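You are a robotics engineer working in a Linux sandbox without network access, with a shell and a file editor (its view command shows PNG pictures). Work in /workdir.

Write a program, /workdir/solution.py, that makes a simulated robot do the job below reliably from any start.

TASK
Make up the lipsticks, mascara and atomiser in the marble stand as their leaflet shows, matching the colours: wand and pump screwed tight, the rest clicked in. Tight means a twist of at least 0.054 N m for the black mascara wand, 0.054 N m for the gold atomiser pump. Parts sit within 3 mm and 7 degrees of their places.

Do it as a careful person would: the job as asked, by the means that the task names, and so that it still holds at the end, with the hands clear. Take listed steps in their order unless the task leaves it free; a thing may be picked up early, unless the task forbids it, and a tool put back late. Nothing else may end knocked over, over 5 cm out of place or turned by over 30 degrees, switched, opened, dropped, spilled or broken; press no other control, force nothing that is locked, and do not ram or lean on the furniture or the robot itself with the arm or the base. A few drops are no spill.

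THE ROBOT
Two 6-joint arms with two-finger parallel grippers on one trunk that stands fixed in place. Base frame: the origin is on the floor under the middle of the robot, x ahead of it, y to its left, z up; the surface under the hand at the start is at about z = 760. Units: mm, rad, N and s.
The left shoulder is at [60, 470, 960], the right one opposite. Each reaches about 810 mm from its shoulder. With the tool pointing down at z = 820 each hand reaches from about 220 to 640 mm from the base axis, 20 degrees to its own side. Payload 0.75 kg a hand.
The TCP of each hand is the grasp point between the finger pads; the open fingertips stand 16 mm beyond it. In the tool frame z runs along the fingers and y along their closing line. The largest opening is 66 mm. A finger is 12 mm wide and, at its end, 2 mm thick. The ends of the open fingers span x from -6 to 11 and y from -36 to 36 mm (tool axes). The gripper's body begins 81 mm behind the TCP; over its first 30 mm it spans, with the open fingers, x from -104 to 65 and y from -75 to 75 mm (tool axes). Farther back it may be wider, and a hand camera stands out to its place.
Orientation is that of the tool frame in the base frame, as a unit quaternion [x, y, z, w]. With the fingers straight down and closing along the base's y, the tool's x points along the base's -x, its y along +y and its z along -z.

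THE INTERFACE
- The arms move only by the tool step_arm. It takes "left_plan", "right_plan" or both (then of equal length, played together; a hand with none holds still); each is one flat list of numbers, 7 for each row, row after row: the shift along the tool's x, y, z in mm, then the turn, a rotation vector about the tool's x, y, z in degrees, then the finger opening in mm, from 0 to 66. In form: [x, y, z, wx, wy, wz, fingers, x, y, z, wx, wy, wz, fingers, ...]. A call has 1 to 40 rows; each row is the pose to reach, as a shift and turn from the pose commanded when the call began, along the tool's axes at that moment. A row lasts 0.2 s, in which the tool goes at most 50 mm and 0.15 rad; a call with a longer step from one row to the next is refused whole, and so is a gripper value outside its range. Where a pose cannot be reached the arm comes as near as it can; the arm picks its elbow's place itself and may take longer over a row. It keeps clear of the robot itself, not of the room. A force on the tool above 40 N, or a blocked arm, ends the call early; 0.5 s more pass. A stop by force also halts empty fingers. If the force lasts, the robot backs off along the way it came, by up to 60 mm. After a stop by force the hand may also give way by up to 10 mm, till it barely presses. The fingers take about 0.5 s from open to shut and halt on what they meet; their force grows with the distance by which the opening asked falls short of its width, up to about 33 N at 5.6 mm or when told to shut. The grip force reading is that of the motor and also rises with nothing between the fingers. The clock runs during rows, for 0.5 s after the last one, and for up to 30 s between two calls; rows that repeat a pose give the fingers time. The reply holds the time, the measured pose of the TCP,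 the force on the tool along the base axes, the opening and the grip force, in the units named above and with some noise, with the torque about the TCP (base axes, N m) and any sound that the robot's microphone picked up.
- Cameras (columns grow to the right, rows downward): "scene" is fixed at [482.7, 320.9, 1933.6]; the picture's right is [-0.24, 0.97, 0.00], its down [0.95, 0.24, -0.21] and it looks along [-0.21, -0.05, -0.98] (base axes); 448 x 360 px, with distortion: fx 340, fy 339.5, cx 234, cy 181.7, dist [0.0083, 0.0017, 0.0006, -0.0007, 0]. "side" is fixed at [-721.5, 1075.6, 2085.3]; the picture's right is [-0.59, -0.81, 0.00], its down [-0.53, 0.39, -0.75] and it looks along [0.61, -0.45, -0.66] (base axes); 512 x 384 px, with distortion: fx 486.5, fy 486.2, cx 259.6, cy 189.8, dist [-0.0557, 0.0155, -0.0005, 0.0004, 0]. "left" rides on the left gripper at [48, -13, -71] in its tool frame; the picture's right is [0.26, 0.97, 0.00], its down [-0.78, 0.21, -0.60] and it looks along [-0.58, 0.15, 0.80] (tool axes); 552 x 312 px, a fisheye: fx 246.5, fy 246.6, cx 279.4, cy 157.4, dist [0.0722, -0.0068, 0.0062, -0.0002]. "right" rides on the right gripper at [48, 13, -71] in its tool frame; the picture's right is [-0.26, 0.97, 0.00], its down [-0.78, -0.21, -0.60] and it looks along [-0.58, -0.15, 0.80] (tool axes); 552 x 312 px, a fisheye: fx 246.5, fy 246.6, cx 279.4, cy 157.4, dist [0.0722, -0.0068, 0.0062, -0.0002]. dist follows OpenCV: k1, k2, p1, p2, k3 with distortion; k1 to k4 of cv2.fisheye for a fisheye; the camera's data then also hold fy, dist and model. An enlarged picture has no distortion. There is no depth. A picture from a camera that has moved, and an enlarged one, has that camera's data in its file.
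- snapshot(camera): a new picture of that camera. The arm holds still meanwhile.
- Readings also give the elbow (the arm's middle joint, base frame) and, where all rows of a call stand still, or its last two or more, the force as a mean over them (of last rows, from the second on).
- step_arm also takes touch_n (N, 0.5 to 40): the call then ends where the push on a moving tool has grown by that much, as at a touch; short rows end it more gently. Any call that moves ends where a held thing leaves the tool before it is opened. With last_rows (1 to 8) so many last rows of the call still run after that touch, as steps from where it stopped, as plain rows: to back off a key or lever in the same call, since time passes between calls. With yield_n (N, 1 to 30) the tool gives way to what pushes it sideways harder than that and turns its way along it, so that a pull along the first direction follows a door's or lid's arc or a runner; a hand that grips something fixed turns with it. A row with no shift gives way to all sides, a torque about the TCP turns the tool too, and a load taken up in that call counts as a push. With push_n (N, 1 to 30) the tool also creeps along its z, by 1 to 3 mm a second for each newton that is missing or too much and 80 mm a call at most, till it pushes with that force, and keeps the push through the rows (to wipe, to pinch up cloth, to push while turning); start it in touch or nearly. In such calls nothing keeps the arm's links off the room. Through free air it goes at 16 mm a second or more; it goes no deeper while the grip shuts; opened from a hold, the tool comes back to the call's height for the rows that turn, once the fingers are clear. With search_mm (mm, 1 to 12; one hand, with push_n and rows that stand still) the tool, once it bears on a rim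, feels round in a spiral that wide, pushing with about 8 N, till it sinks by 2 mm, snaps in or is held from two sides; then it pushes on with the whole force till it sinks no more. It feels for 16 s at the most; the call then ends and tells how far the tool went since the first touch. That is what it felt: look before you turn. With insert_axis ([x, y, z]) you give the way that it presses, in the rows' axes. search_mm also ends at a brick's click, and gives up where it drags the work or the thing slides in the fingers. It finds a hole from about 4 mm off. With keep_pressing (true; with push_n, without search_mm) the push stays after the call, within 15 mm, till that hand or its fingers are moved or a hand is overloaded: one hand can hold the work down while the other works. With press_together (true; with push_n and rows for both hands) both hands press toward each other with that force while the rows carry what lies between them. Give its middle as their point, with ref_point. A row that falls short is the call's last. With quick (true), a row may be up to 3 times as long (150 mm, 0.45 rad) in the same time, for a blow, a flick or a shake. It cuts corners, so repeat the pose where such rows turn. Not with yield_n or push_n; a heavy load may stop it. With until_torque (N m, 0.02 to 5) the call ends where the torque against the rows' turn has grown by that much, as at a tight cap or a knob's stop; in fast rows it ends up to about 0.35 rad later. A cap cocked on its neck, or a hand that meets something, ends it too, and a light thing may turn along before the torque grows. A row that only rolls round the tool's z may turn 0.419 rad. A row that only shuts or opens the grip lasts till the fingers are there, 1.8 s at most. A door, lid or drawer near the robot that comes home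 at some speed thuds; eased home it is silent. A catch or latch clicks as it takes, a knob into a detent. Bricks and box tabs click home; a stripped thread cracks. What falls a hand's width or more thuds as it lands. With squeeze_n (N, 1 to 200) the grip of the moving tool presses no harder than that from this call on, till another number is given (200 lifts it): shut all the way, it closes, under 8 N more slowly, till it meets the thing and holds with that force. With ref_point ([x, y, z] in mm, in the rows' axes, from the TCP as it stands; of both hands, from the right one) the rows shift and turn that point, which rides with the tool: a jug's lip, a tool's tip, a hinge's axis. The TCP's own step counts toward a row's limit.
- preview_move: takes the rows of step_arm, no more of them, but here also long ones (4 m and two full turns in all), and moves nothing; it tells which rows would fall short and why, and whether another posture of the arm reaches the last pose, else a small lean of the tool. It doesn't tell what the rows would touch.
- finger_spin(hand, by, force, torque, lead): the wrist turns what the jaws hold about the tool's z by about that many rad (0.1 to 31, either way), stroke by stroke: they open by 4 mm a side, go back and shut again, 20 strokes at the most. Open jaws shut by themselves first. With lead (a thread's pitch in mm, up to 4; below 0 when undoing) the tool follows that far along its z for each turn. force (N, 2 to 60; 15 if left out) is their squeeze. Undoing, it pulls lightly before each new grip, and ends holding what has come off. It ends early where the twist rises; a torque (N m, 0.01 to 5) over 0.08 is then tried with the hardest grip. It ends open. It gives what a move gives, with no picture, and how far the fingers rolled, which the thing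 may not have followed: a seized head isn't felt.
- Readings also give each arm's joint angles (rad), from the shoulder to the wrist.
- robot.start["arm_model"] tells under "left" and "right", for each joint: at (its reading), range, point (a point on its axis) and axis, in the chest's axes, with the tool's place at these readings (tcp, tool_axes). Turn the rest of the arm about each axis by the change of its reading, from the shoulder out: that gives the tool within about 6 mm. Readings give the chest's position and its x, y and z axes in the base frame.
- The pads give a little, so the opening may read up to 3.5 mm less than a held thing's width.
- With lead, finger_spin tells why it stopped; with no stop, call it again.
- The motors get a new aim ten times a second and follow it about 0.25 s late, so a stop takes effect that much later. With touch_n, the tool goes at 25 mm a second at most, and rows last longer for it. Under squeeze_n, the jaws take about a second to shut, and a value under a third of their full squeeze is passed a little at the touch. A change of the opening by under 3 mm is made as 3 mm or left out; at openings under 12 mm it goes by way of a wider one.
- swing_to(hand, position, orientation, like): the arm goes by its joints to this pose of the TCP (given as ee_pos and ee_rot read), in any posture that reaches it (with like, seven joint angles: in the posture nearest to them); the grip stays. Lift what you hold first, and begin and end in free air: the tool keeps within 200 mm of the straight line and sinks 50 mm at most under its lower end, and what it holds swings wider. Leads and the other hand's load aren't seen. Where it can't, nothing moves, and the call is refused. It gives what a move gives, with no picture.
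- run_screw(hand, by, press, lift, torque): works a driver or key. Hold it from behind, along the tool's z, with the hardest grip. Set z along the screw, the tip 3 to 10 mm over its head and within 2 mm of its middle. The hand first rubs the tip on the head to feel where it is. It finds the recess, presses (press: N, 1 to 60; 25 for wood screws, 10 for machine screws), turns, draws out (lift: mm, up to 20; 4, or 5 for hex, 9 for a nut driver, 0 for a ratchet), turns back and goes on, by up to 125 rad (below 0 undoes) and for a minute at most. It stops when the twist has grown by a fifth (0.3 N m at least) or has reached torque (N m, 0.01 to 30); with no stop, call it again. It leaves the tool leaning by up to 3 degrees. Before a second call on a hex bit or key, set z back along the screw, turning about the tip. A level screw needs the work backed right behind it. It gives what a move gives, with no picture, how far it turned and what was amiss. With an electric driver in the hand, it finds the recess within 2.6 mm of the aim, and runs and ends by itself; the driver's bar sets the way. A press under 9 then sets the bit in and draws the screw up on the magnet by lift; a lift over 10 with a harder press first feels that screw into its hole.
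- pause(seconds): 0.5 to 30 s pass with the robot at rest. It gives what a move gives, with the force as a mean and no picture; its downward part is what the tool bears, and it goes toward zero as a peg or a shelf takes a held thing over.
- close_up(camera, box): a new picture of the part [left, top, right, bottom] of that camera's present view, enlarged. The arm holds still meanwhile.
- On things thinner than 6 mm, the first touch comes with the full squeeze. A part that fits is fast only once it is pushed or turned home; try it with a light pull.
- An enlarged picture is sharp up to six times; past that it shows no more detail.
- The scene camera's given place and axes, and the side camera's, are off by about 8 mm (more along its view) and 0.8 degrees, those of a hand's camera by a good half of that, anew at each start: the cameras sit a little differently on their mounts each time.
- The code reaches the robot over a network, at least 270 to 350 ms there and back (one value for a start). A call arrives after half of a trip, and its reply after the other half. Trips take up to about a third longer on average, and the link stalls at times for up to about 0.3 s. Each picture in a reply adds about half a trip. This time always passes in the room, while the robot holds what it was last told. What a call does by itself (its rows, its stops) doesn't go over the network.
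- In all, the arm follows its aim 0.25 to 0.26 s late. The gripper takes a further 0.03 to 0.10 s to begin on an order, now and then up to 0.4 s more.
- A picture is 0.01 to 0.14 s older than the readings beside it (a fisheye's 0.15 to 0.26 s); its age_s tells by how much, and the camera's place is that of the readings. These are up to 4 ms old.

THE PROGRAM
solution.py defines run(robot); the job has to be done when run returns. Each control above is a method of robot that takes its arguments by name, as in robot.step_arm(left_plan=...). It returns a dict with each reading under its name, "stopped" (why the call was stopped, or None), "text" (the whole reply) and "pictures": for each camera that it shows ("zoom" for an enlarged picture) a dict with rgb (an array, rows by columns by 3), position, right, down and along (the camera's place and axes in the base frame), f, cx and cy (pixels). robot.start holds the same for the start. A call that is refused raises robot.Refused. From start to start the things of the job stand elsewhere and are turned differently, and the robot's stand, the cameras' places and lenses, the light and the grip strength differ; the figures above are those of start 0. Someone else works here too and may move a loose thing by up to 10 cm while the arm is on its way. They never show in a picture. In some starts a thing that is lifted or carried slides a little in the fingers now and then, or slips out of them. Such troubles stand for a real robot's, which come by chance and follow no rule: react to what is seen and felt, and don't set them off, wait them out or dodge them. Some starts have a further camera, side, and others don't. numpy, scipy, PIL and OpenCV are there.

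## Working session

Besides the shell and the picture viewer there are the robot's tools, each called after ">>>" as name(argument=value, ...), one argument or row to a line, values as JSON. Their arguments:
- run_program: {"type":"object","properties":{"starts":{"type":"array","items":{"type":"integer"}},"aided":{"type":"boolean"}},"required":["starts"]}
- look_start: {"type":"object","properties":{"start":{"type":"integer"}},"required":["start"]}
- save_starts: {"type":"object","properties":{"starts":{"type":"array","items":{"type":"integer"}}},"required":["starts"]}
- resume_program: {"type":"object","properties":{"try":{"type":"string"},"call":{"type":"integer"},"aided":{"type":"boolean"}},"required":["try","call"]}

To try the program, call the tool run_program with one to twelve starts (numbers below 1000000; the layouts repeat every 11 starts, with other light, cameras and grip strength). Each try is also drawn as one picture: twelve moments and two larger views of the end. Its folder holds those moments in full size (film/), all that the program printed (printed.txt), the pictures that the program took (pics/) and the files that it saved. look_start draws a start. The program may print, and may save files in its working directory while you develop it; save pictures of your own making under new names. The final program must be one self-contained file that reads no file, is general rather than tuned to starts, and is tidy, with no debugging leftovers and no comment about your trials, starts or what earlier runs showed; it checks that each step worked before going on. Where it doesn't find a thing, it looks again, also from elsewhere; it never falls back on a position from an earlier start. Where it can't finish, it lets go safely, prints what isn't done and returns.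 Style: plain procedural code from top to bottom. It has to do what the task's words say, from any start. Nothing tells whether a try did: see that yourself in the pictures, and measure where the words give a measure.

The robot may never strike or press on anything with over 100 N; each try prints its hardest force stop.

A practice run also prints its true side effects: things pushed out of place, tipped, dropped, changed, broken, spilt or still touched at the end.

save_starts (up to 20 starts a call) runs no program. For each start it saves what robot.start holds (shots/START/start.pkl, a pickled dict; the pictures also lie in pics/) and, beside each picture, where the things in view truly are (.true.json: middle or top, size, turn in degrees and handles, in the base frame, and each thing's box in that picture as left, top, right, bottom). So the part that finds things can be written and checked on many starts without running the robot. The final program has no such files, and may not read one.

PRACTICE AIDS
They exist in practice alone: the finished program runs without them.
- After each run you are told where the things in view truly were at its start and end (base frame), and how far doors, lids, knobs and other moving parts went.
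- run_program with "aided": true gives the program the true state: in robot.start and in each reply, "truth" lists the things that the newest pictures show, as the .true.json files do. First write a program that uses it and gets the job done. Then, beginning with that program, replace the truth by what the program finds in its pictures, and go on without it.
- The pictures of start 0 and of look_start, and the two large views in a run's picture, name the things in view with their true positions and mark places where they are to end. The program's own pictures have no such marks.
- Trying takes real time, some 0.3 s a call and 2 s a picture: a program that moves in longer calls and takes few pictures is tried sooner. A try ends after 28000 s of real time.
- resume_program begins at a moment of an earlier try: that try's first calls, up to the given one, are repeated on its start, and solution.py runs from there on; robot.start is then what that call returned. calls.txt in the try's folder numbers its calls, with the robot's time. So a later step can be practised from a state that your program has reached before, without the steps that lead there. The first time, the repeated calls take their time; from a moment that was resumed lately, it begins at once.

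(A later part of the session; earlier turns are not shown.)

```bash
cd /workdir/src; cat 60_steps.py
```

```text
# ---------------------------------------------------------------- looking

FIXTURES = ('block', 'stand')


def kind(name):
    return name if name == 'teal cover' else name.split()[-1]


def other_hand(hand):
    return HANDS[hand == 'left']


def fixture_of(name):
    return next((fixture for fixture in FIXTURES if name in group(fixture)), None)


def scenery():
    return [name for fixture in FIXTURES if pose_of(fixture)[2, 3] > 0 for name in group(fixture)]


def observe(hand, name, point=None, spread=6, half=100, needed=None):
    """Takes a picture and corrects the belief by it. What is needed has to show where it is believed to be."""
    view, before = take_view(hand, point, half), remember()
    shares = fit(view, [*(other for other in scenery() if other != name), name], spread)
    if needed and evidence(view, [needed], shares[needed]) < -12:
        recall(before)
        raise Trouble(f'the {needed} is not where it was')


def check_place(hand, name):
    """Makes sure by a picture that a part is still where it was."""
    if fixture_of(name):
        return observe(hand, name, needed=fixture_of(name))
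    view = take_view(hand)
    fit(view, scenery(), spread=6)
    before = remember()
    loosen(name, 3, .05)
    if fit(view, [name], spread=15)[name] < 0.2:
        recall(before)
        raise Trouble(f'the {name} is not where it was')


def look_at_held(viewer, name):
    """Finds how the part lies in the fingers, allowing for more and more sliding until its outline fits."""
    view, before, tries = take_view(viewer, middle_of(name)), remember(), []
    for slide in (1, 3, 6):
        recall(before)
        doubt(name, slide * np.array([1, 0.5, 2, .02, .03, .01]), GRIP_HEIGHTS[kind(name)])
        tries.append((fit(view, [name], spread=5 + 3 * slide)[name] - 0.02 * slide, remember()))
        if tries[-1][0] > 0.3:
            break
    recall(max(tries, key=lambda tried: tried[0])[1])


# ---------------------------------------------------------------- taking and setting down

PAD = np.array([2.5, 0, TIP_Z - 6])  # the point between the pads that is put on a part's axis
GRIP_HEIGHTS = {'case': 32, 'refill': 39, 'cover': 33, 'barrel': 48, 'neck': 18, 'wand': 78, 'flask': 43, 'pump': 55,
                'teal cover': 17}
TRAVEL_Z = 902.0  # the height of the tool at which it, and a standing part in it, clear all that stands about
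PARKS = {'right': pointing((330, -220, 935), 0.5), 'left': pointing((370, 300, 935), -0.3)}


def aloft(tool):
    return raised(tool, max(0, TRAVEL_Z - tool[2, 3]))


def skyline():
    return max([TABLE_Z] + [heights_of(name)[1] for name in scenery()])


def travel(hand, *goals):
    """Goes straight up until the hand and its load clear all that stands about, then through the goals."""
    rise = max([0] + [skyline() + 10 - heights_of(name)[0] for name in group(hand)[1:]])
    move(hand, aloft(raised(pose_of(hand), rise)), *goals)


def park(hand):
    if np.linalg.norm(difference(PARKS[hand], pose_of(hand))[:2]) > 25:
        travel(hand, raised(PARKS[hand], 50 * any(name in THREADED for name in group(hand))))


def heading_of(tool):
    """The way that an upright tool's camera looks."""
    return np.arctan2(-tool[1, 0], -tool[0, 0])


def bearing(hand, place):
    x, y = place[:2] - world.arms[hand].points[1, :2]
    return np.arctan2(y, x)


def width_at(name, height=None):
    return 2 * next(prism.half[0] for prism in SHAPES[name] if prism.top >= (height or GRIP_HEIGHTS[kind(name)]))


def hold(name, yaw, tilt, roll=0.0):
    """The tool's pose in the frame of a part that it holds."""
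    return pointing((0, 0, GRIP_HEIGHTS[kind(name)]), yaw, tilt) @ rigid(turn=(0, 0, roll)) @ rigid(-PAD)


def ease(hand, name, tool, least=0):
    """How easily a hand comes down to this pose about a part: the more the better, and 0 where it cannot."""
    low = joints_for(hand, tool)
    high = None if low is None else joints_for(hand, aloft(tool), low)
    if high is None or min(low[4], high[4]) < 0.3 or np.abs(high - low).max() > 1:
        return 0
    room = clearance(tool, width_at(name) + 14, [name])
    return (room > least) * (min(room, 5) + 4 * min(low[2], 1) + 2 * min(low[4], high[4], 0.6))


def choose_hold(hand, name, tilts):
    """The best way for this hand to take a standing part, or None where it cannot."""
    part, options, heading = pose_of(name), [], 0.5 if hand == 'right' else -0.3
    for tilt in np.radians(tilts):
        for yaw in np.radians(np.arange(0, 360, 30 if SHAPES[name][0].round else 90)):
            score = ease(hand, name, part @ hold(name, yaw, tilt))
            if score:
                options.append((score + np.cos(yaw + yaw_of(part) - heading) - 6 * tilt, yaw, tilt))
    return hold(name, *max(options)[1:]) if options else None


def free_spots(name):
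    """Free places on the table that both hands reach, well back from its edge; the best come first."""
    spots = np.array([(x, y, TABLE_Z + 5) for x in range(280, 400, 10) for y in range(-60, 200, 10)], float)
    room = np.min([distance_to(other, spots) for other in SHAPES if holder_of(other) == 'table' and other != name], axis=0)
    right, left = (np.linalg.norm(spots[:, :2] - world.arms[hand].points[1, :2], axis=1) for hand in ('right', 'left'))
    order = np.argsort(10 * (45 - room).clip(0) + 5 * (right - 590).clip(0) + 5 * (left - 555).clip(0) - spots[:, 0])
    chosen = []
    for spot in spots[order][room[order] > 25] - (0, 0, 5):
        if all(np.linalg.norm(spot - other) > 30 for other in chosen):
            chosen.append(spot)
    return chosen[:8]


def standing_place(hand, name, held, least=0):
    """Where on the table, and turned how, this hand can stand a part that it holds so; None where it cannot."""
    for spot in free_spots(name):
        options = []
        for yaw in np.radians(np.arange(0, 360, 15)):
            tool = upright(spot, yaw) @ held
            score = ease(hand, name, tool, least)
            if score:
                options.append((score + np.cos(joints_for(hand, tool)[5]), yaw))
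        if options:
            return upright(spot, max(options)[1])
    return None


def reach_round(hand, name, held):
    """Comes down over a part until it stands between the open fingers."""
    height = carry(held, PAD)[2]
    world.arms[hand].opening = width_at(name, height) + 14

    def goal(above):
        return raised(pose_of(name) @ held, above)

    park(other_hand(hand))
    travel(hand, aloft(goal(45)))
    check_place(hand, name)
    move(hand, goal(45))
    check_place(hand, name)
    top = heights_of(name)[1] - carry(goal(0), PAD)[2] + 12
    move(hand, goal(top), speed=10)
    observe(hand, name, spread=3)
    settle(hand, goal(top), PAD, 1.5)
    move(hand, goal(0), speed=6)
    settle(hand, goal(0), PAD, 1.2, tries=3)
    print('at grasp', difference(goal(0), pose_of(hand)))


def take(hand, name, held):
    reach_round(hand, name, held)
    grip(hand, 0)
    if abs(world.arms[hand].gap - width_at(name) + 1.5) > 4:
        raise Trouble(f'the {hand} hand missed the {name}')
    if fixture_of(name):
        doubt(fixture_of(name), (1, 1, 0, 0, 0, .005))
    put(name, hand, inverse(pose_of(hand)) @ pose_of(name), (0.5, 0.8, 0.5, .02, .01, .03), GRIP_HEIGHTS[kind(name)])
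    move(hand, raised(pose_of(hand), 12), speed=4)
    move(hand, raised(pose_of(hand), 65 if name in THREADED else 50), speed=15)
    look_at_held(hand, name)
    print('in hand', world.places[name][1][:3, 3], world.arms[hand].gap)


def tool_for(name, part):
    """The tool pose that brings a held part to this pose."""
    return part @ inverse(world.places[name][1])


def set_down(hand, name, part):
    """Puts the held part on the table in this pose."""
    park(other_hand(hand))
    move(hand, aloft(pose_of(hand)), aloft(tool_for(name, part)), raised(tool_for(name, part), 25))
    look_at_held(hand, name)
    observe(hand, name)
    move(hand, raised(tool_for(name, part), 8), speed=8)
    move(hand, raised(tool_for(name, part), -1.5), speed=3, touching=True)
    print('set down', difference(part, pose_of(name)))
    put(name, 'table', rigid((*difference(pose_of(name), part)[:2], -TABLE_Z)) @ part, (.1, .1, .1, .002, .002, .03))
    loosen(name, 2, .05)
    grip(hand, width_at(name) + 14)
    move(hand, raised(pose_of(hand), 45), speed=10)
    check_place(hand, name)


# ---------------------------------------------------------------- picking up a part that has fallen over

def lying(name, up=(-1, 0, 0)):
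    """A part on its side with its middle over the origin, its top toward x and this direction of its own frame up."""
    pose = rigid((-length_of(name) / 2, 0, girth_of(name)))
    pose[:3, :3] = (0, 0, 1), np.cross(up, (0, 0, 1)), up
    return pose


def lying_holds(name, part, tilts):
    """The hands and holds, best first, with which a part that lies so can be taken at these angles to its axis."""
    options, rise = [], max(0, 10 - girth_of(name))
    for hand in HANDS:
        for rank, tilt in enumerate(np.radians(tilts)):
            for turn in (0, np.pi):
                tool = raised(part @ hold(name, np.arctan2(-part[2, 1], -part[2, 0]), tilt, turn), rise)
                score = ease(hand, name, tool)
                if score:
                    options.append((0.3 * rank - score, len(options), hand, inverse(part) @ tool))
    return [option[2:] for option in sorted(options)]


def plan_righting(name, part):
    """A hand and a slanting hold with which a part that lies so can be taken and then turned upright; or None."""
    for hand, held in lying_holds(name, part, (55, 50, 45, 60, 40, 65)):
        if (slanted_turns(hand, name, seat_pose(name, SEATS[name][2]), held) if name in THREADED
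                else standing_place(hand, name, held, least=2) is not None):
            return hand, held
    return None


def lying_place(hand, name, held):
    """Where this hand can lay a part that it holds so, if possible such that it can be turned upright; or None."""
    up, places = -held[:3, 2] * (1, 1, 0) / np.linalg.norm(held[:2, 2]), [None]
    for spot in free_spots(name)[:4]:
        for swerve in np.radians(sorted(range(-150, 210, 30), key=lambda degrees: abs(degrees - 20))):
            part = upright(spot, bearing('left', spot) + swerve) @ lying(name, up)
            ends = carry(part, [(0, 0, 0), (0, 0, length_of(name))])
            if min(distance_to(fixture, ends).min() for fixture in FIXTURES) > 18 and ease(hand, name, part @ held, -3):
                if plan_righting(name, part):
                    return part
                places.insert(-1, part)
    return places[0]


def pick_up(name):
    """Takes a lying part at a slant to turn it upright, or else from straight above to lay it down more handily."""
    plans = [plan_righting(name, pose_of(name)), *lying_holds(name, pose_of(name), (90, 80, 100))]
    if not any(plans):
        raise Trouble(f'the {name} lies out of reach')
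    hand, held = next(filter(None, plans))
    print('pick up', name, hand, np.degrees(np.arccos(-held[2, 2])).round(), held[2, 0].round(2))
    take(hand, name, held)
    park(hand)


# ---------------------------------------------------------------- putting the parts together

# For each part, in the leaflet's order: what takes it, where along that, and the heights of its foot there when it
# is home and when it meets the mouth.
SEATS = {'red case': ('stand', -90, 12, 34), 'purple case': ('stand', -30, 12, 34), 'barrel': ('stand', 30, 12, 34),
         'flask': ('stand', 90, 12, 34), 'red refill': ('red case', 0, 16, 38), 'purple refill': ('purple case', 0, 16, 38),
         'red cover': ('red refill', 0, 22, 60), 'purple cover': ('purple refill', 0, 22, 60), 'neck': ('barrel', 0, 52, 60),
         'wand': ('neck', 0, -40, 20), 'pump': ('flask', 0, 8, 62), 'teal cover': ('pump', 0, 58, 73)}
THREADED = {'wand': 74, 'pump': 50}  # the height at which the fingers turn them
THREAD_LENGTH = 6
TIGHT = 0.054  # N m


def seat_pose(name, height, yaw=0.0):
    holder, along = SEATS[name][:2]
    return pose_of(holder) @ upright((along, 0, height), yaw)


def foot_of(name):
    """Where the part's foot is, from the axis of its seat."""
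    return carry(inverse(seat_pose(name, 0)), pose_of(name)[:3, 3])


def rest_height(name):
    """How deep a part goes into its seat before it is pressed or screwed."""
    return SEATS[name][2] + (THREAD_LENGTH if name in THREADED else 0 if SEATS[name][0] == 'stand' else 1.5)


def facing_yaw(name):
    """The held part's turn on its seat at which the fingers stand in line with the row of sockets."""
    across = yaw_of(pose_of('stand')) - np.copysign(np.pi / 2, np.sin(yaw_of(pose_of('stand'))))
    yaw = across - heading_of(tool_for(name, seat_pose(name, 0)))
    return yaw if SHAPES[name][0].round else np.round(yaw / (np.pi / 2)) * np.pi / 2


def bring_over(hand, name, yaw):
    def over(height):
        return tool_for(name, seat_pose(name, height, yaw))

    entry = SEATS[name][3]
    park(other_hand(hand))
    travel(hand, over(max(entry + 22, skyline() + 12 - seat_pose(name, 0)[2, 3])))
    look_at_held(hand, name)
    observe(hand, name, needed='stand')
    move(hand, over(entry + 22), speed=15)
    observe(hand, name, needed='stand')


def lower(hand, name, yaw, look):
    """Lowers the held part into its seat in short steps, drawing back and aiming anew whenever it meets something."""
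    entry, end, random = SEATS[name][3], rest_height(name), np.random.default_rng(0)
    level = entry

    def over(height, aside=(0, 0)):
        return tool_for(name, seat_pose(name, height, yaw) @ rigid((*aside, 0)))

    for attempt in range(10):
        aside = random.normal(0, 0.7, 2) * (attempt > 2)
        move(hand, over(level + 5), speed=6)
        look()
        if level > entry - 2:
            settle(hand, over(level + 3, aside), world.places[name][1][:3, 3], 0.8)
        print('  aimed', name, foot_of(name), np.degrees(lean_of(pose_of(name))).round(1))
        stride = 5
        while level > end + 2.5:
            move(hand, over(max(level - stride, end - 1), aside), speed=3, touching=True)
            print('  lowered', foot_of(name))
            stuck, level = foot_of(name)[2] > max(level - stride / 2, end + 2.5), min(foot_of(name)[2], entry)
            if stuck:
                break
            stride, aside = 9, (0, 0)
        else:
            return
        if SEATS[name][0] == 'stand' and level < entry - 3:  # caught on the rim: eased off that, it slides in when let go
            move(hand, over(level + 2), speed=3)
            print('  eased', foot_of(name))
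            if foot_of(name)[2] < entry - 1:
                return
            level = entry
    raise Trouble(f'the {name} does not go in')


def click_in(hand, name):
    """Presses the held part, harder and harder, until it is heard to click."""
    for force in (12, 22, 30, 36):
        if 'snap' not in world.heard:
            push(hand, force, pose_of(name)[:3, 3])
            print('  pushed', force, foot_of(name), world.heard)
    if 'snap' in world.heard:
        world.fast.add(name)
    relax(hand)


def let_go(hand, name):
    """Opens the fingers, draws back, and sees whether the part has come to rest in its place or has stuck above it."""
    holder, along, home, entry = SEATS[name]
    yaw, height = yaw_of(inverse(pose_of(holder)) @ pose_of(name)), foot_of(name)[2]
    guesses = [(home, 0.3, .01)] if name in world.fast else [(rest_height(name), 2, .01), (max(height - 3, home), 3, .12)]
    put(name, holder, upright((along, 0, height), yaw), np.ones(6))
    grip(hand, world.arms[hand].gap + 16)
    doubt('stand', (0.7, 0.7, 0, 0, 0, .004))
    move(hand, raised(pose_of(hand), 12), speed=4)
    move(hand, raised(pose_of(hand), 38), speed=15)
    view, tries = take_view(hand, middle_of(name), 130), []
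    fit(view, [other for other in scenery() if other != name], spread=5)
    before = remember()
    for height, sink, lean in guesses:
        recall(before)
        put(name, holder, upright((along, 0, height), yaw), (0.3, 0.3, sink, lean, lean, .02), entry - height)
        tries.append((fit(view, [name], spread=4 + 150 * lean)[name] - 0.5 * lean, remember()))
    recall(max(tries, key=lambda tried: tried[0])[1])
    print('seated', name, foot_of(name), np.degrees(lean_of(pose_of(name))).round(), [round(t[0], 2) for t in tries], truth_of(name))


def insert(hand, name):
    def look():
        doubt(name, (0.5, 0.2, 0.5, .005, .015, .005), GRIP_HEIGHTS[kind(name)])
        observe(hand, name, middle_of(name), spread=4)

    yaw = facing_yaw(name)
    bring_over(hand, name, yaw)
    mark('hover ' + name)
    world.heard.clear()
    lower(hand, name, yaw, look)
    if SEATS[name][0] != 'stand':
        click_in(hand, name)
    let_go(hand, name)


def slanted_turns(hand, name, part, held):
    """The turns of a long part about its axis that the slanting tool can give it here: cost, turn and joints of each."""
    options, outward = [], 1 if hand == 'right' else -1
    for swerve in np.radians(np.arange(-45, 46, 7.5)):
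        x, y = (part @ held)[:2, 2]
        yaw = bearing(hand, part[:3, 3]) + swerve - np.arctan2(y, x)
        tool = part @ upright((0, 0, 0), yaw) @ held
        low = joints_for(hand, tool)
        high = None if low is None else joints_for(hand, raised(tool, 80), low)
        if high is not None and min(low[4], high[4]) > 0.3 and np.abs(high - low).max() < 1 and high[2] > 0.75:
            room = clearance(tool, width_at(name) + 14, [name])
            if room > 3:
                ease = min(room, 10) / 10 + min(low[4], high[4], 0.5) + 3 * min(high[2], 1) + 0.3 * outward * swerve
                options.append((-ease, yaw, low))
    return options


def plan_transfer(name):
    """The wand and the pump don't stand by themselves, so one hand has to reach both places, by slanting the tool."""
    for tilt in np.radians(np.arange(30, 76, 5)):
        held = hold(name, 0, tilt, np.pi)
        for hand in HANDS:
            ends = slanted_turns(hand, name, seat_pose(name, SEATS[name][2]), held)
            plans = [(cost + more + 0.3 * np.abs(first - last).max(), yaw)
                     for cost, yaw, first in slanted_turns(hand, name, pose_of(name), held) for more, _, last in ends]
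            if plans:
                print('transfer', name, hand, np.degrees(tilt))
                return hand, upright((0, 0, 0), min(plans)[1]) @ held
    raise Trouble(f'neither hand reaches both the {name} and its seat')


def watch(hand, point):
    """Brings a hand's camera to where it sees this point from the side."""
    heading = bearing(hand, point)
    world.arms[hand].opening = WIDEST
    for distance in range(190, 400, 20):
        tool = pointing((*(point - distance * direction(heading))[:2], 915), heading, 0.4)
        angles = joints_for(hand, tool)
        if angles is not None and angles[2] > 0.8:
            return travel(hand, tool)
    raise Trouble(f'the {hand} hand cannot look at the stand')


def thread_in(hand, name, ends):
    """Leads the stem into its bottle, while the other hand's camera watches from the side."""
    other = other_hand(hand)

    def look():
        doubt(name, (0.5, 0.2, 0.5, .005, .015, .005), GRIP_HEIGHTS[kind(name)])
        observe(other, name, carry(pose_of(name), (0, 0, 25)), spread=4, half=70)
        observe(hand, name, middle_of(name), spread=3)

    yaw = min((cost + 0.3 * np.abs(angles - true_angles(hand)).max(), yaw) for cost, yaw, angles in ends)[1]
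    bring_over(hand, name, yaw)
    watch(other, seat_pose(name, 0)[:3, 3])
    observe(other, 'stand', needed='stand')
    look_at_held(other, name)
    mark('hover ' + name)
    lower(hand, name, yaw, look)
    let_go(hand, name)
    observe(other, name, middle_of(name), spread=4, half=70)
    print('  from the side', foot_of(name))


def screw_tight(name):
    """Turns the part in strokes of the wrist. The light squeeze limits the twist: once it is tight, the fingers slip."""
    hand, stroke, twists = 'left', 2.8, []
    arm, width, part = world.arms[hand], width_at(name, THREADED[name]), pose_of(name)
    held = pointing((0, 0, THREADED[name]), bearing(hand, part[:3, 3]) - yaw_of(part)) @ rigid((0, 0, -PAD[2]))
    reach_round(hand, name, held)
    relax(hand)
    mark('round ' + name)
    friction = np.mean([roll(hand, 0.2) for _ in range(6)])
    for count in range(12):
        roll(hand, arm.angles[5] - stroke / 2)
        grip(hand, 0, squeeze=14 + 4 * max(0, count - 8))
        if abs(arm.gap - width) > 4:
            raise Trouble(f'the {hand} hand missed the {name}')
        for _ in range(5):
            twists.append(roll(hand, stroke / 5) - friction)
            if sum(twists[-5:]) / 5 > 1.6 * TIGHT:
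                world.fast.add(name)
                break
        grip(hand, width + 10)
        print('  stroke', count, round(friction, 3), np.round(twists[-5:], 2), arm.gap)
        if name in world.fast:
            break
    holder, along, home, _ = SEATS[name]
    put(name, holder, upright((along, 0, home)), (0.3, 0.3, 2, .01, .01, .02))
    move(hand, raised(pose_of(hand), 50), speed=10)
    observe(hand, name, middle_of(name), spread=4)
    print('screwed', name, foot_of(name), truth_of(name))


def fetch(name):
    if lean_of(pose_of(name)) > 0.5:
        return pick_up(name)
    if name in THREADED:
        hand, held = plan_transfer(name)
        return take(hand, name, held)
    ways = [('left', (0,)), ('right', (15, 25, 35, 45)), ('left', (15, 25, 35, 45))]
    for hand, tilts in ways[holder_of(name) == 'block':]:
        held = choose_hold(hand, name, tilts)
        if held is not None:
            return take(hand, name, held)
    raise Trouble(f'the {name} is out of reach')


def put_on_table(hand, name):
    """Stands the held part on the table for the left hand to take from above, or lays it down if it cannot stand."""
    held = tool_for(name, np.eye(4))
    part = None if name in THREADED else standing_place(hand, name, held)
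    if part is None:
        part = lying_place(hand, name, held)
    if part is None:
        raise Trouble(f'the {hand} hand finds no place for the {name}')
    set_down(hand, name, part)


def deliver(hand, name):
    held = tool_for(name, np.eye(4))
    ends = name in THREADED and held[2, 2] < -0.2 and slanted_turns(hand, name, seat_pose(name, SEATS[name][2]), held)
    if ends:
        thread_in(hand, name, ends)
    elif hand == 'left' and held[2, 2] < -0.97:
        insert(hand, name)
    else:
        put_on_table(hand, name)


def advance(name):
    """Does the next step for a part, going by where it is."""
    holder = holder_of(name)
    if holder in HANDS:
        deliver(holder, name)
    elif holder != SEATS[name][0] or foot_of(name)[2] > rest_height(name) + 4:
        fetch(name)
    elif holder == 'stand':
        world.fast.add(name)
    elif name in THREADED:
        screw_tight(name)
    else:
        fetch(name)
```

```bash
cd /workdir/src; cat 70_job.py hooks.py x1.py x2.py; cat ../dev/sum.sh; ls ../dev ../runs; cat /tmp/ed.py
```

```text
# ---------------------------------------------------------------- finding what is not where it was

NOWHERE = upright((0, 0, -2000))


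def look_toward(hand, place, heading, back, height):
    """Brings an empty hand to where its camera sees a place from this side. Tells whether it could."""
    for distance in range(back, back + 240, 30):
        tool = pointing((*(place - distance * direction(heading))[:2], height), heading)
        if len(group(hand)) == 1 and tool[0, 3] > PLINTH_X and joints_for(hand, tool) is not None and (
                distance == back or len(group(other_hand(hand))) > 1):
            park(other_hand(hand))
            world.arms[hand].opening = WIDEST
            travel(hand, tool)
            return True
    return False


def views_about(place):
    """Pictures of what lies about a place, from one side after the other."""
    for swerve, back, height in ((0, 110, 945), (-0.9, 50, 915), (0.9, 50, 915), (0, -20, 915), (0.4, 150, 925)):
        for hand in HANDS if place[1] > 0 else HANDS[::-1]:
            if look_toward(hand, place, bearing(hand, place) + swerve, back, height):
                yield take_view(hand)


def bears_out(view, name):
    """Tells whether the view shows the block or the stand about where it is believed to be."""
    before = remember()
    loosen(name, 3, .02)
    if evidence(view, group(name), fit(view, group(name), spread=10)['all'] - 0.15) > 10:
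        return True
    recall(before)
    return False


def locate_fixture(name, near):
    """Looks for the block or the stand until a new view bears out where it was last found."""
    for view in views_about(near):
        if bears_out(view, name):
            return
        find_fixture(view, name)
    raise Trouble(f'the {name} is nowhere to be seen')


def suppose(name, holder, local):
    """Takes a part to rest about there, for a picture to bear out."""
    if holder == 'table':
        put(name, holder, local, (.2, .2, .2, .015, .015, .01), length_of(name) / 2)
        loosen(name, 3, .15)
    else:
        put(name, holder, local, (1, 1, 2.5, .02, .02, .03))


def likely_places(view, name):
    """A part's pocket, its seat, and where the view shows something like it standing or lying on the table."""
    standing = [upright((0, 0, 0), yaw) for yaw in np.radians([0] if SHAPES[name][0].round else range(0, 90, 15))]
    fallen = [upright((0, 0, 0), yaw) @ lying(name) for yaw in np.radians(range(0, 360, 12))]
    poses = search_table(view, name, fallen, 3) + ([] if name in THREADED else search_table(view, name, standing, 3))
    return [('block', upright(POCKETS[name])), (SEATS[name][0], upright((SEATS[name][1], 0, rest_height(name)))),
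            *(('table', raised(pose, -TABLE_Z)) for pose in poses)]


def tell_ends(name):
    """Looks at each end of a lying part, and turns it end for end if that fits the pictures better."""
    flip, lead = rigid((0, 0, length_of(name)), (np.pi, 0, 0)), 0
    along = np.arctan2(*pose_of(name)[1::-1, 2])
    for heading in (along, along + np.pi):
        hand = next((hand for swerve in (0, 0.4, -0.4, 0.8, -0.8) for back in (110, 60) for hand in HANDS
                     if look_toward(hand, middle_of(name), heading + swerve, back, TRAVEL_Z)), None)
        if hand:
            observe(hand, name)
            view, local, before = take_view(hand, middle_of(name), 30 + length_of(name) // 2), world.places[name][1], remember()
            for sign, pose in ((1, local), (-1, local @ flip)):
                suppose(name, 'table', pose)
                share = fit(view, [name], spread=5)[name]
                lead += sign * evidence(view, [name], share)
                print('  end', sign, round(share, 2), len(expected_edges(view, [name]).pixels), round(lead, 1))
                recall(before)
    if lead < 0:
        suppose(name, 'table', world.places[name][1] @ flip)


def locate_part(name):
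    """Looks for a part from several sides, and checks the likeliest places in enlarged pictures."""
    near, last = middle_of(name), world.places[name]
    put(name, 'table', NOWHERE, np.ones(6))
    for view in views_about(near):
        fit(view, scenery(), spread=8)
        before, rough, close = remember(), [], [(0, None)]
        for holder, local in likely_places(view, name):
            suppose(name, holder, local)
            rough.append((fit(view, [name])[name], remember()))
            recall(before)
        for share, belief in sorted(rough, key=lambda tried: -tried[0])[:3]:
            if share > 0.2 and close[-1][0] < 0.6:
                recall(belief)
                suppose(name, *world.places[name])
                close.append((fit(take_view(view['hand'], middle_of(name), 60), [name], spread=5)[name], remember()))
                print('  candidate', holder_of(name), middle_of(name), round(lean_of(pose_of(name)), 1), round(share, 2), round(close[-1][0], 2))
        share, belief = max(close, key=lambda tried: tried[0])
        recall(belief if share > 0.45 else before)
        if share > 0.45:
            return tell_ends(name) if lean_of(pose_of(name)) > 0.5 else None
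    suppose(name, *last)
    if last[0] == 'table':
        raise Trouble(f'the {name} is nowhere to be seen')


def regroup(name, search):
    """After a mishap: draws the hands up, and finds out anew where things are."""
    take_reading(world.robot.pause(seconds=1))
    for hand, arm in world.arms.items():
        if holder_of(name) == hand and arm.gap < 5:
            put(name, 'table', upright((*middle_of(name)[:2], 0)), np.ones(6))
        if holder_of(name) != hand:
            grip(hand, arm.gap + 16)
        travel(hand)
    for fixture in FIXTURES:
        locate_fixture(fixture, middle_of(fixture))
    if holder_of(name) == 'table' or search and holder_of(name) not in HANDS and name not in world.fast:
        locate_part(name)
        print('found', name, holder_of(name), middle_of(name), pose_of(name)[:3, 2], truth_of(name))


# ---------------------------------------------------------------- the job

LOOKOUTS = {'block': ('right', pointing((370, -95, 965)), pointing((345, -20, 930), 0.5)),
            'stand': ('left', pointing((420, 180, 950)), pointing((380, 110, 920), -0.5))}


def survey():
    """Finds how the cameras sit, where the block and the stand are, and with these how far the joints' readings err."""
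    for hand, first, _ in LOOKOUTS.values():
        move(hand, first, speed=30)
    for hand in HANDS:
        views = []
        for opening in (22, 44, 66):
            grip(hand, opening)
            views.append((take_view(hand), world.arms[hand].gap))
        calibrate_mount(hand, views)
    for fixture, (hand, _, _) in LOOKOUTS.items():
        find_fixture(take_view(hand), fixture)
    for fixture, (hand, first, second) in LOOKOUTS.items():
        park(other_hand(hand))
        travel(hand, second)
        view = take_view(hand)
        if not bears_out(view, fixture):
            find_fixture(view, fixture)
            locate_fixture(fixture, first[:3, 3] + (50, 0, 0))
        elif fixture == 'stand':
            fit(view, scenery(), spread=20)


def attempt(step, *arguments):
    """Does a step and tells whether it worked."""
    try:
        step(*arguments)
    except (Trouble, world.robot.Refused) as trouble:
        print(f'Trouble: {trouble}')
        return False
    return True


def make_up(name):
    """Takes a part from wherever it is to its seat, going on from what is seen after each mishap."""
    mishaps = 0
    for _ in range(20):
        if name in world.fast:
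            return
        if not attempt(advance, name):
            mishaps += 1
            mark(f'mishap {name}')
            if mishaps > 4 or not any(attempt(regroup, name, mishaps > 1) for _ in range(2)):
                return


def free_hands(name):
    """Puts away a part that could not be fitted, and draws the hands back."""
    if holder_of(name) in HANDS:
        attempt(put_on_table, holder_of(name), name)
    for hand, arm in world.arms.items():
        if holder_of(name) == hand:
            put(name, 'table', NOWHERE, np.ones(6))
        attempt(grip, hand, arm.gap + 16)
        attempt(park, hand)


def run(robot):
    set_up(robot)
    if attempt(survey) or attempt(survey):
        mark('surveyed')
        for name, (holder, *_) in SEATS.items():
            if holder == 'stand' or holder in world.fast:
                make_up(name)
                mark(f'done {name} {name in world.fast}')
                if name not in world.fast:
                    free_hands(name)
    for hand in HANDS:
        attempt(park, hand)
    left = [name for name in SEATS if name not in world.fast]
    print('Not done: ' + ', '.join(left) if left else 'All parts are in their places.')
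# ---- development hooks
import pickle, os, time, inspect
np.set_printoptions(suppress=True, linewidth=220, precision=2)
DBG = SimpleNamespace(calls=0, n=0, log=[], truth={}, verbose=True)
import builtins, traceback
def print(*a, **k):
    with open('dbg.txt', 'a') as f: builtins.print(*a, file=f, **k)
class Proxy:
    def __init__(self, robot): self._r = robot; self.start = robot.start; self.Refused = robot.Refused
    def __getattr__(self, k):
        f = getattr(self._r, k)
        def g(**kw):
            r = f(**kw); DBG.calls += 1
            for t in r.get('truth', []) or []:
                o = DBG.truth.get(t['name'])
                if o and any(w in t['name'] for w in ('red ', 'purple ', 'mascara', 'atomiser', 'marble', 'block')) and np.linalg.norm(np.subtract(o['centre'], t['centre'])) > 6 and not any(w in t['name'] for w in getattr(DBG, 'current', '-').split()[-1:]): print('   !!! MOVED #%d' % DBG.calls, t['name'], o['centre'], o['yaw'], '->', t['centre'], t['yaw'], t['tilt'])
                DBG.truth[t['name']] = t
            if 'left_ee_pos' in r: DBG.last = r
            DBG.log.append((DBG.calls, k, kw, {a: b for a, b in r.items() if a != 'pictures'}))
            if r.get('stopped') or any(w in r['text'] for w in ('click', 'thud', 'crack', 'sound', 'hear')): print('   #%d %s TEXT' % (DBG.calls, k), [l[:110] for l in r['text'].split('\n') if not l.startswith(('left_', 'right_', 'chest', 'clock', 'left joints', 'right joints'))])
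            return r
        return g
def draw(view, names, k=2):
    e = expected_edges(view, names)
    im = cv2.resize(view['rgb'][:, :, ::-1], None, fx=k, fy=k, interpolation=cv2.INTER_CUBIC)
    if len(e.pixels):
        off, st = find_edges(view, e.pixels, e.normals, 1.5 * view['zoom'])
        for uv, r, s in zip(e.pixels, off, st):
            cv2.circle(im, tuple(np.round(((uv + .5) * k - .5) * 16).astype(int).tolist()), 14, (0, 255, 0) if abs(r) < 0.6 * view['zoom'] and s > 2.5 else (255, 0, 255), -1, cv2.LINE_AA, 4)
    return im
def state():
    return pickle.dumps({k: v for k, v in vars(world).items() if k != 'robot'})
_fit = fit
def fit(view, names, *a, **kw):
    DBG.n += 1
    os.makedirs('fits', exist_ok=True)
    pickle.dump((state(), {k: v for k, v in view.items() if k not in ('smooth', 'rgb')}, cv2.imencode('.png', view['rgb'])[1], names, a, kw, dict(DBG.truth)), open(f'fits/{DBG.n:03d}.pkl', 'wb'))
    before = inverse(pose_of(view['hand'])) @ pose_of(names[-1])
    s = _fit(view, names, *a, **kw)
    d = inverse(before) @ inverse(pose_of(view['hand'])) @ pose_of(names[-1])
    print(f'  fit {DBG.n} #{DBG.calls} {view["hand"]} z{view["zoom"]:.1f} {names[-1]}({len(names)}) all {s["all"]:.2f} own {s[names[-1]]:.2f} B {s.get("block",-1):.2f} S {s.get("stand",-1):.2f} moved', d[:3, 3], np.degrees(turn_of(d)))
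    cv2.imwrite(f'fits/{DBG.n:03d}.jpg', draw(view, names, 2 if view['zoom'] < 1.1 else 1.3))
    return s
_run_path = run_path
def run_path(hand, path, *a, **options):
    q0 = true_angles(hand); r = _run_path(hand, path, *a, **options)
    if DBG.verbose: print(f'    #{DBG.calls} {hand} rows {len(path)} dq', np.round((path[-1] - q0) * 1000).astype(int), 'err', np.round((true_angles(hand) - path[-1]) * 1000).astype(int), difference(pose_of(hand), forward(hand, path[-1])[0])[:3].round(1), 'F', DBG.last[hand + '_ft_force'])
    return r
def truth_of(name):
    ws = {'teal cover': ['atomiser', 'cover']}.get(name, name.split())
    return [(t['centre'], t['tilt']) for n, t in DBG.truth.items() if all(w in n for w in ws)][:1]
def versus(name, ref):
    a, b = truth_of(name), truth_of(ref)
    return ('belief', (middle_of(name) - middle_of(ref)).round(1), np.degrees(lean_of(pose_of(name))).round(1), 'truth', np.subtract(a[0][0], b[0][0]), a[0][1], b[0][1]) if a and b else ()
def mark(tag):
    pickle.dump((DBG.calls, state()), open(f'state_{DBG.calls}.pkl', 'wb')); print('== MARK', tag, 'call', DBG.calls)
def restore(robot, path):
    DBG.calls, s = pickle.load(open('/workdir/runs/' + path, 'rb')); vars(world).update(pickle.loads(s)); world.robot = robot; world.heard = []; world.fast = getattr(world, "fast", set())
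    for h in HANDS: world.arms[h].lens = {k: v for k, v in pickle.load(open('/workdir/shots/0/start.pkl', 'rb'))['pictures'][h].items()} if not hasattr(world.arms[h], 'lens') else world.arms[h].lens
_run = run
_make_up = make_up
def make_up(name):
    DBG.current = name; _make_up(name)
def run(robot):
    DBG.verbose = False
    try: experiment(Proxy(robot))
    except Exception as e: print(traceback.format_exc()); builtins.print('EXC', repr(e))
    finally: pickle.dump(DBG.log, open('log.pkl', 'wb'))
def experiment(robot):
    _run(robot)
    builtins.print('not done:', [name for name in SEATS if name not in world.fast])
def experiment(robot):
    restore(robot,'031_start9/state_160.pkl'); take_reading(robot.start)
    name='barrel'; DBG.current=name
    for i,(plain,b) in enumerate([(0,(0,.8)),(0,(0,.8)),(0,(1.5,.5)),(0,(0,-1.5)),(0,(-1.5,.5)),(0,(0,1)),(1,(0,1)),(0,(0,0))]):
        world.plain,world.bias=plain,np.array(b); print('TRIAL',plain,b)
        insert('left',name); fetch(name)
#!/bin/sh
for d in "$@"; do echo "=== $d"; grep -v "^  fit\|lowered\|aimed\|at grasp\|in hand\|set down\|MARK hover\|MARK round\|stroke\|heard: snap\|pushed 12\|from the side" $d/dbg.txt | sed 's/np.float64//g' | cut -c1-170 | head -${N:-70}; done
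../dev:
a1.py
a2.py
a3.py
a4.py
a5.py
a6.py
a7.py
a8.py
base.py
core.py
dbg.py
e1.py
e2.py
sum.sh
t1.py
t10.py
t11.py
t12.py
t2.py
t3.py
t4.py
t5.py
t6.py
t7.py
t8.py
t9.py
tl.py
views_left.pkl
views_right.pkl
vis.py

../runs:
002_start1
003_start5
004_start1
005_start1
005_start2
006_start1
006_start2
006_start3
007_start1
007_start4
008_start0
009_start0
010_start0
011_start0
012_start0
013_start0
014_start0
014_start1
014_start2
015_start0
015_start1
015_start2
016_start2
017_start2
018_start2
019_start3
019_start4
019_start5
019_start6
020_start2
021_start2
022_start2
023_start2
024_start2
025_start2
026_start2
027_start2
028_start2
029_start6
029_start7
030_start7
031_start8
031_start9
032_start9
033_start10
033_start12
033_start14
033_start8
def sub(s, a, b, count=1):
    assert a in s, a
    return s.replace(a, b) if count == 0 else s.replace(a, b, count)
def between(s, a, b, new):
    i = s.index(a); j = s.index(b, i); return s[:i] + new + s[j:]
```

```bash
cd /workdir/dev; cat dbg.py t4.py t10.py t12.py tl.py; cd ../runs; N=120 ../dev/sum.sh 033_start8 033_start10
```

```text
import core, pickle, time, sys, json, glob
from core import *
np.set_printoptions(suppress=True, linewidth=200, precision=2)
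def draw(view,names,k=2):
    e=expected_edges(view,names)
    im=cv2.resize(view['rgb'][:,:,::-1],None,fx=k,fy=k,interpolation=cv2.INTER_CUBIC)
    if len(e.pixels):
        off,st=find_edges(view,e.pixels,e.normals,1.5*view['zoom'])
        for uv,r,s in zip(e.pixels,off,st):
            cv2.circle(im,tuple(np.round(((uv+.5)*k-.5)*16).astype(int).tolist()),14,(0,255,0) if abs(r)<0.6*view['zoom'] and s>2.5 else (255,0,255),-1,cv2.LINE_AA,4)
    return im
def tile(ims,c,path='/tmp/m.png'):
    H=max(i.shape[0] for i in ims);W=max(i.shape[1] for i in ims)
    ims=[np.pad(i,((0,H-i.shape[0]),(0,W-i.shape[1]),(0,0))) for i in ims]; ims+=[ims[0]*0]*(-len(ims)%c)
    cv2.imwrite(path,np.vstack([np.hstack(ims[r:r+c]) for r in range(0,len(ims),c)]))
def load(path):
    s,view,png,names,a,kw,truth=pickle.load(open('/workdir/runs/'+path,'rb')); vars(world).update(pickle.loads(s))
    view['rgb']=cv2.imdecode(png,1); return as_view(view,view['hand']),names,a,kw,truth
from dbg import *
def layout(s,done=9):
    S=pickle.load(open(f'../shots/{s}/start.pkl','rb')); set_up(SimpleNamespace(start=S))
    d=json.load(open(f'../shots/{s}/pics/000_scene.true.json')); T={t['name']:t for t in [v for v in d.values() if isinstance(v,list)][0]}
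    for n,k in (('stand','marble stand'),('block','refill block')): put(n,'table',upright((*T[k]['centre'][:2],0),np.radians(T[k]['yaw'])),np.ones(6))
    seats={'red case': ('stand', -90, 12), 'purple case': ('stand', -30, 12), 'barrel': ('stand', 30, 12),'flask': ('stand', 90, 12), 'red refill': ('red case', 0, 16), 'purple refill': ('purple case', 0, 16),'red cover': ('red refill', 0, 22), 'purple cover': ('purple refill', 0, 22), 'neck': ('barrel', 0, 52),'wand':('barrel',0,12)}
    for n in list(seats)[:done]: put(n,seats[n][0],upright((seats[n][1],0,seats[n][2])),np.ones(6))
def ik(hand,tool):
    best=None; p=carry(tool,(0,0,-200))-world.arms[hand].points[1]
    w=np.arctan2(p[1],p[0])*(1 if hand=='right' else -1); out=[]
    for q in ([w,.3,1.3,0,1.4,0],[w,.3,1.3,1.4,.8,-1.4],[w,.3,1.3,-1.4,.8,1.4],[w,.3,1.3,0,-.6,0],[w,.3,1.3,0,.6,3],[w,.3,1.3,0,-.6,3]):
        a=joints_for(hand,tool,np.array(q,float))
        if a is not None and not any(np.abs(a-b).max()<.01 for b in out): out.append(a)
    return sorted(out,key=lambda a:abs(a[3]))
if __name__=='__main__':
  for name,h,done in (('wand',56,9),('pump',51,10)):
    for s in range(11):
        layout(s,done); print(name,s,pose_of(name)[:2,3],end=': ')
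        for roll in (0,np.pi):
          for tilt in (50,65,80):
            o=[]
            for yaw in range(-30,100,10):
                tool=upright(pose_of(name)[:3,3])@pointing((0,0,h),np.radians(yaw),np.radians(tilt))@rigid(turn=(0,0,roll))@rigid(-PAD)
                a=ik('right',tool)
                if a: o.append((round(clearance(tool,33,[name]),1),yaw,round(a[0][4],1)))
            print(f'r{roll:.0f}t{tilt}',tuple(map(float,max(o))) if o else None,end=' ')
        print()
from t4 import *
import collections
rng=np.random.default_rng(int(sys.argv[1])); res=collections.Counter()
for i in range(int(sys.argv[2])):
    s=rng.integers(11); k=rng.integers(12); name=list(SEATS)[k]; layout(s,min(k,10))
    spot=free_spots()[0]
    while True:
        p=spot+np.r_[rng.uniform(-100,100,2),0]
        pose=rigid(p)@stances(name)[1][rng.integers(30)]
        pts=carry(pose,[(0,0,z) for z in np.linspace(0,SHAPES[name][-1].top,5)])
        if p[0]>255 and np.linalg.norm(p-spot)<105 and min(distance_to(f,pts).min() for f in FIXTURES)>25: break
    put(name,'table',raised(pose,-760),np.ones(6))
    t=time.time(); r=plan_righting(name,pose)
    up=np.arctan2(-pose[2,1],-pose[2,0]); rise=max(0,10-middle_of(name)[2]+760)
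    vert=max(ease(h,name,raised(pose@hold(name,up,np.radians(t),ro),rise)) for h in HANDS for ro in (0,np.pi) for t in (75,90,105))
    res[r is not None, vert>0]+=1
    print(s,name,p[:2].round(),np.degrees(np.arctan2(pose[1,2],pose[0,2])).round(), (r[0],np.degrees(np.arccos(-r[1][2,2])).round(),'camtop' if (pose@r[1])[2,0]>0 else 'camunder') if r else None,round(vert,1),round(time.time()-t,1),flush=True)
print(res)
from dbg import *
import core
core.print=print; core.truth_of=lambda n:''
for f,n in (('031_start8/fits/002.pkl','stand'),('031_start8/fits/005.pkl','stand'),('031_start8/fits/001.pkl','block'),('031_start9/fits/002.pkl','stand')):
    view,names,a,kw,truth=load(f); put(n,'table',NOWHERE,np.ones(6)); t=time.time()
    r=find_fixture(view,n); s=fit(view,group(n))['all']
    print(f,r,pose_of(n)[:2,3],np.degrees(yaw_of(pose_of(n))).round(),[(t['centre'],t['yaw']) for k,t in truth.items() if n in k],round(s,2),evidence(view,group(n),s),round(time.time()-t,1))
for f in ('031_start8/fits/005.pkl','031_start9/fits/005.pkl','031_start8/fits/003.pkl'):
    view,names,a,kw,truth=load(f); n='stand' if 'stand' in names else 'block'; print(f,bears_out(view,n))
for f,n in (('031_start9/fits/198.pkl','stand'),('031_start8/fits/023.pkl','stand'),('031_start9/fits/194.pkl','block')):
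    view,names,a,kw,truth=load(f); s=fit(view,names,*a,**kw); print(f,s[n],evidence(view,[n],s[n]))
import re
for run in ('031_start9','029_start6','029_start7'):
    L=open('../runs/'+run+'/dbg.txt').read().split('\n')
    for i,l in enumerate(L[:600]):
        m=re.match(r'seated (red case|purple case|barrel|flask|wand|pump)',l)
        if not m: continue
        k=int([x for x in L[i-2:i] if x.startswith('  fit')][-1].split()[1]); name=m[1]
        view,names,a,kw,truth=load(f'{run}/fits/{k:03d}.pkl')
        holder,along,home,entry=SEATS[name]; height=foot_of(name)[2]; yaw=yaw_of(world.places[name][1])
        fit(view,[o for o in scenery() if o!=name],spread=5); before=remember(); out=[]
        for h,sink,lean in [(rest_height(name), 2, .01), (max(height - 3, home), 3, .12)]:
            recall(before); put(name, holder, upright((along, 0, h), yaw), (0.3, 0.3, sink, lean, lean, .02), entry - h)
            s=fit(view,[name],spread=4+150*lean)[name]; out.append('%.2f z%.1f lean%.0f'%(s,foot_of(name)[2],np.degrees(lean_of(pose_of(name)))))
        print(run,name,round(height,1),out,l[-30:])
import sys, cv2, numpy as np
# tl.py cols width files...
c,W=int(sys.argv[1]),int(sys.argv[2]); ims=[]
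for f in sys.argv[3:]:
    i=cv2.imread(f); i=cv2.resize(i,(W,int(i.shape[0]*W/i.shape[1])),interpolation=cv2.INTER_AREA); cv2.putText(i,f[-22:],(4,14),0,.45,(0,255,255),1); ims.append(i)
ims+=[ims[0][:1]*0]*(-len(ims)%c); rows=[]
for r in range(0,len(ims),c):
    H=max(i.shape[0] for i in ims[r:r+c]); rows.append(np.hstack([np.pad(i,((0,H-i.shape[0]),(0,0),(0,0))) for i in ims[r:r+c]]))
cv2.imwrite('/tmp/m.png',np.vstack(rows))
=== 033_start8
== MARK surveyed call 22
  eased [-0.55 -0.01 20.  ]
seated red case [-0.1  -0.04 12.42] 0.0 [(0.97), (0.91)] [([445.0, 256.0, 791.0], 0)]
== MARK done red case True call 71
  eased [-0.84  0.64 17.9 ]
seated purple case [-0.09 -0.13 12.01] 0.0 [(0.94), (0.88)] [([469.0, 201.0, 791.0], 0)]
== MARK done purple case True call 131
  eased [-0.8   0.38 32.05]
seated barrel [ 0.16  0.02 13.3 ] 0.0 [(0.67), (0.44)] [([494.0, 146.0, 802.0], 0)]
== MARK done barrel True call 191
Trouble: the left hand cannot reach [519.  84. 933.]
== MARK mishap flask call 225
Trouble: the left hand cannot reach [520.  84. 933.]
== MARK mishap flask call 235
Trouble: the left hand cannot reach [520.  84. 933.]
== MARK mishap flask call 244
Trouble: the left hand cannot reach [520.  84. 933.]
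== MARK mishap flask call 253
Trouble: the left hand cannot reach [520.  84. 933.]
== MARK mishap flask call 262
== MARK done flask False call 262
  pushed 22 [ 0.84  0.97 14.81] []
  pushed 30 [ 0.14  0.45 13.67] ['snap']
seated red refill [-0.07 -0.04 15.93] 0.0 [(0.59)] [([445.0, 256.0, 818.0], 0)]
== MARK done red refill True call 325
Trouble: the right hand cannot reach [369.  59. 902.]
== MARK mishap purple refill call 346
  candidate table [370.04  57.96 790.01] 0.0 0.61 0.6
found purple refill table [370.04  57.96 790.01] [-0.    0.01  1.  ] [([370.0, 63.0, 790.0], 0)]
  pushed 22 [-0.07 -0.25 15.1 ] []
  pushed 30 [-0.53  0.2  14.02] ['snap']
seated purple refill [-0.15 -0.19 15.91] 0.0 [(0.62)] [([469.0, 200.0, 818.0], 0)]
== MARK done purple refill True call 390
  pushed 22 [ 0.14  1.06 22.  ] []
  pushed 30 [-0.15  0.95 20.82] ['snap']
seated red cover [ 0.   0.2 22.1] 0.0 [(0.88)] [([445.0, 256.0, 832.0], 0)]
== MARK done red cover True call 446
  pushed 22 [-0.09 -0.12 22.05] []
  pushed 30 [-0.12  0.41 20.93] ['snap']
seated purple cover [ 0.18 -0.11 22.17] 0.0 [(0.75)] [([469.0, 201.0, 832.0], 0)]
== MARK done purple cover True call 503
  pushed 22 [-0.8   1.13 52.08] ['snap']
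seated neck [-0.03  0.2  51.98] 0.0 [(0.81)] [([494.0, 146.0, 834.0], 0)]
== MARK done neck True call 554
transfer wand left 45.0
seated wand [  0.01   0.12 -32.95] 0.0 [(0.78), (0.63)] [([494.0, 146.0, 835.0], 0)]
screwed wand [  0.02   0.2  -38.69] [([494.0, 146.0, 829.0], 0)]
== MARK done wand True call 674
Not done: flask, pump, teal cover
=== 033_start10
== MARK surveyed call 22
  eased [-1.18  0.46 19.49]
seated red case [-0.01 -0.04 11.66] 0.0 [(0.97), (0.91)] [([440.0, 269.0, 791.0], 0)]
== MARK done red case True call 73
  eased [ 0.18 -0.16 17.88]
seated purple case [-0.06 -0.07 11.32] 0.0 [(0.98), (0.88)] [([438.0, 210.0, 791.0], 0)]
== MARK done purple case True call 134
seated barrel [ 0.02  0.05 11.99] 1.0 [(0.68), (0.61)] [([436.0, 150.0, 802.0], 0)]
== MARK done barrel True call 190
seated flask [-0.13  0.02 11.76] 0.0 [(0.68), (0.62)] [([434.0, 90.0, 803.0], 0)]
== MARK done flask True call 246
  pushed 22 [ 0.84  0.12 15.05] ['snap']
seated red refill [-0.05 -0.14 15.98] 0.0 [(0.57)] [([441.0, 269.0, 818.0], 0)]
== MARK done red refill True call 303
  pushed 22 [-0.1   1.3  15.33] []
  pushed 30 [ 0.12  1.09 14.08] ['snap']
seated purple refill [ 0.14 -0.02 15.99] 0.0 [(0.58)] [([439.0, 209.0, 818.0], 0)]
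== MARK done purple refill True call 356
seated red cover [ 0.29  0.13 22.11] 0.0 [(0.79)] [([441.0, 269.0, 832.0], 0)]
== MARK done red cover True call 413
  pushed 22 [-1.33  0.94 22.58] []
  pushed 30 [-1.01  0.64 21.66] ['snap']
seated purple cover [ 0.35  0.23 22.13] 0.0 [(0.79)] [([439.0, 210.0, 832.0], 0)]
== MARK done purple cover True call 475
Trouble: the neck is not where it was
== MARK mishap neck call 505
  candidate table [209.97  53.38 767.4 ] 1.6 0.49 0.58
  candidate table [218.06 124.77 767.4 ] 1.6 0.47 0.57
  candidate table [318.66 169.5  769.99] 0.0 0.37 0.35
  end 1 0.12 72 -19.8
  end -1 0.13 69 -1.2
found neck table [209.91  53.19 767.4 ] [-1.   -0.    0.01] [([328.0, 165.0, 767.0], 90)]
Trouble: the neck lies out of reach
== MARK mishap neck call 525
  candidate table [303.28  -8.31 767.41] 1.6 0.41 0.32
  candidate table [207.27  45.47 767.4 ] 1.6 0.36 0.29
  candidate table [211.52  10.15 767.37] 1.6 0.34 0.29
  candidate table [281.56 220.11 767.4 ] 1.6 0.5 0.08
  candidate table [276.56 160.62 767.4 ] 1.6 0.44 0.38
  candidate table [274.2  176.43 770.01] 0.0 0.37 0.35
  candidate table [ 193.25 -131.71  767.41] 1.6 0.61 0.66
  end 1 0.38 72 -1.8
  end -1 0.37 68 0.4
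found neck table [ 193.34 -131.43  767.44] [ 1.  0. -0.] [([328.0, 165.0, 767.0], 90)]
Trouble: the neck lies out of reach
== MARK mishap neck call 559
  candidate table [209.97 -81.75 767.41] 1.6 0.56 0.63
  end 1 0.33 72 -4.8
  end -1 0.33 69 -0.2
found neck table [209.87 -81.77 767.42] [-1.   -0.    0.01] [([328.0, 165.0, 767.0], 90)]
Trouble: the neck lies out of reach
== MARK mishap neck call 577
  candidate table [ 310.29 -147.16  767.4 ] 1.6 0.36 0.3
  candidate table [216.21  -0.16 769.95] 0.0 0.27 0.2
  candidate table [ 210.32 -239.24  767.41] 1.6 0.26 0.3
  candidate table [209.25  57.78 767.38] 1.6 0.55 0.36
  candidate table [381.57  24.01 770.01] 0.0 0.37 0.39
  candidate table [178.84 -78.6  770.  ] 0.0 0.32 0.35
  candidate table [203.5  174.07 767.38] 1.6 0.55 0.44
  candidate table [198.62  53.33 770.01] 0.0 0.5 0.29
  candidate table [179.8  -13.79 769.98] 0.0 0.47 0.32
  candidate table [ 215.46 -111.68  767.39] 1.6 0.78 0.41
  candidate table [ 204.19 -143.34  767.4 ] 1.6 0.76 0.68
  end 1 0.33 69 -4.6
  end -1 0.33 72 0.2
found neck table [ 204.38 -143.36  767.4 ] [-1.    0.02  0.  ] [([328.0, 165.0, 767.0], 90)]
Trouble: the neck lies out of reach
== MARK mishap neck call 613
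== MARK done neck False call 613
transfer pump right 35.0
seated pump [-0.09 -0.4  14.87] 1.0 [(0.67), (0.64)] [([435.0, 90.0, 823.0], 0)]
screwed pump [-0.12 -0.04  9.03] [([434.0, 90.0, 817.0], 0)]
== MARK done pump True call 760
  pushed 22 [ 0.96  0.65 57.46] ['snap']
seated teal cover [-0.07 -0.05 58.05] 0.0 [(0.75)] [([434.0, 90.0, 850.0], 0)]
== MARK done teal cover True call 817
Not done: neck, wand
```

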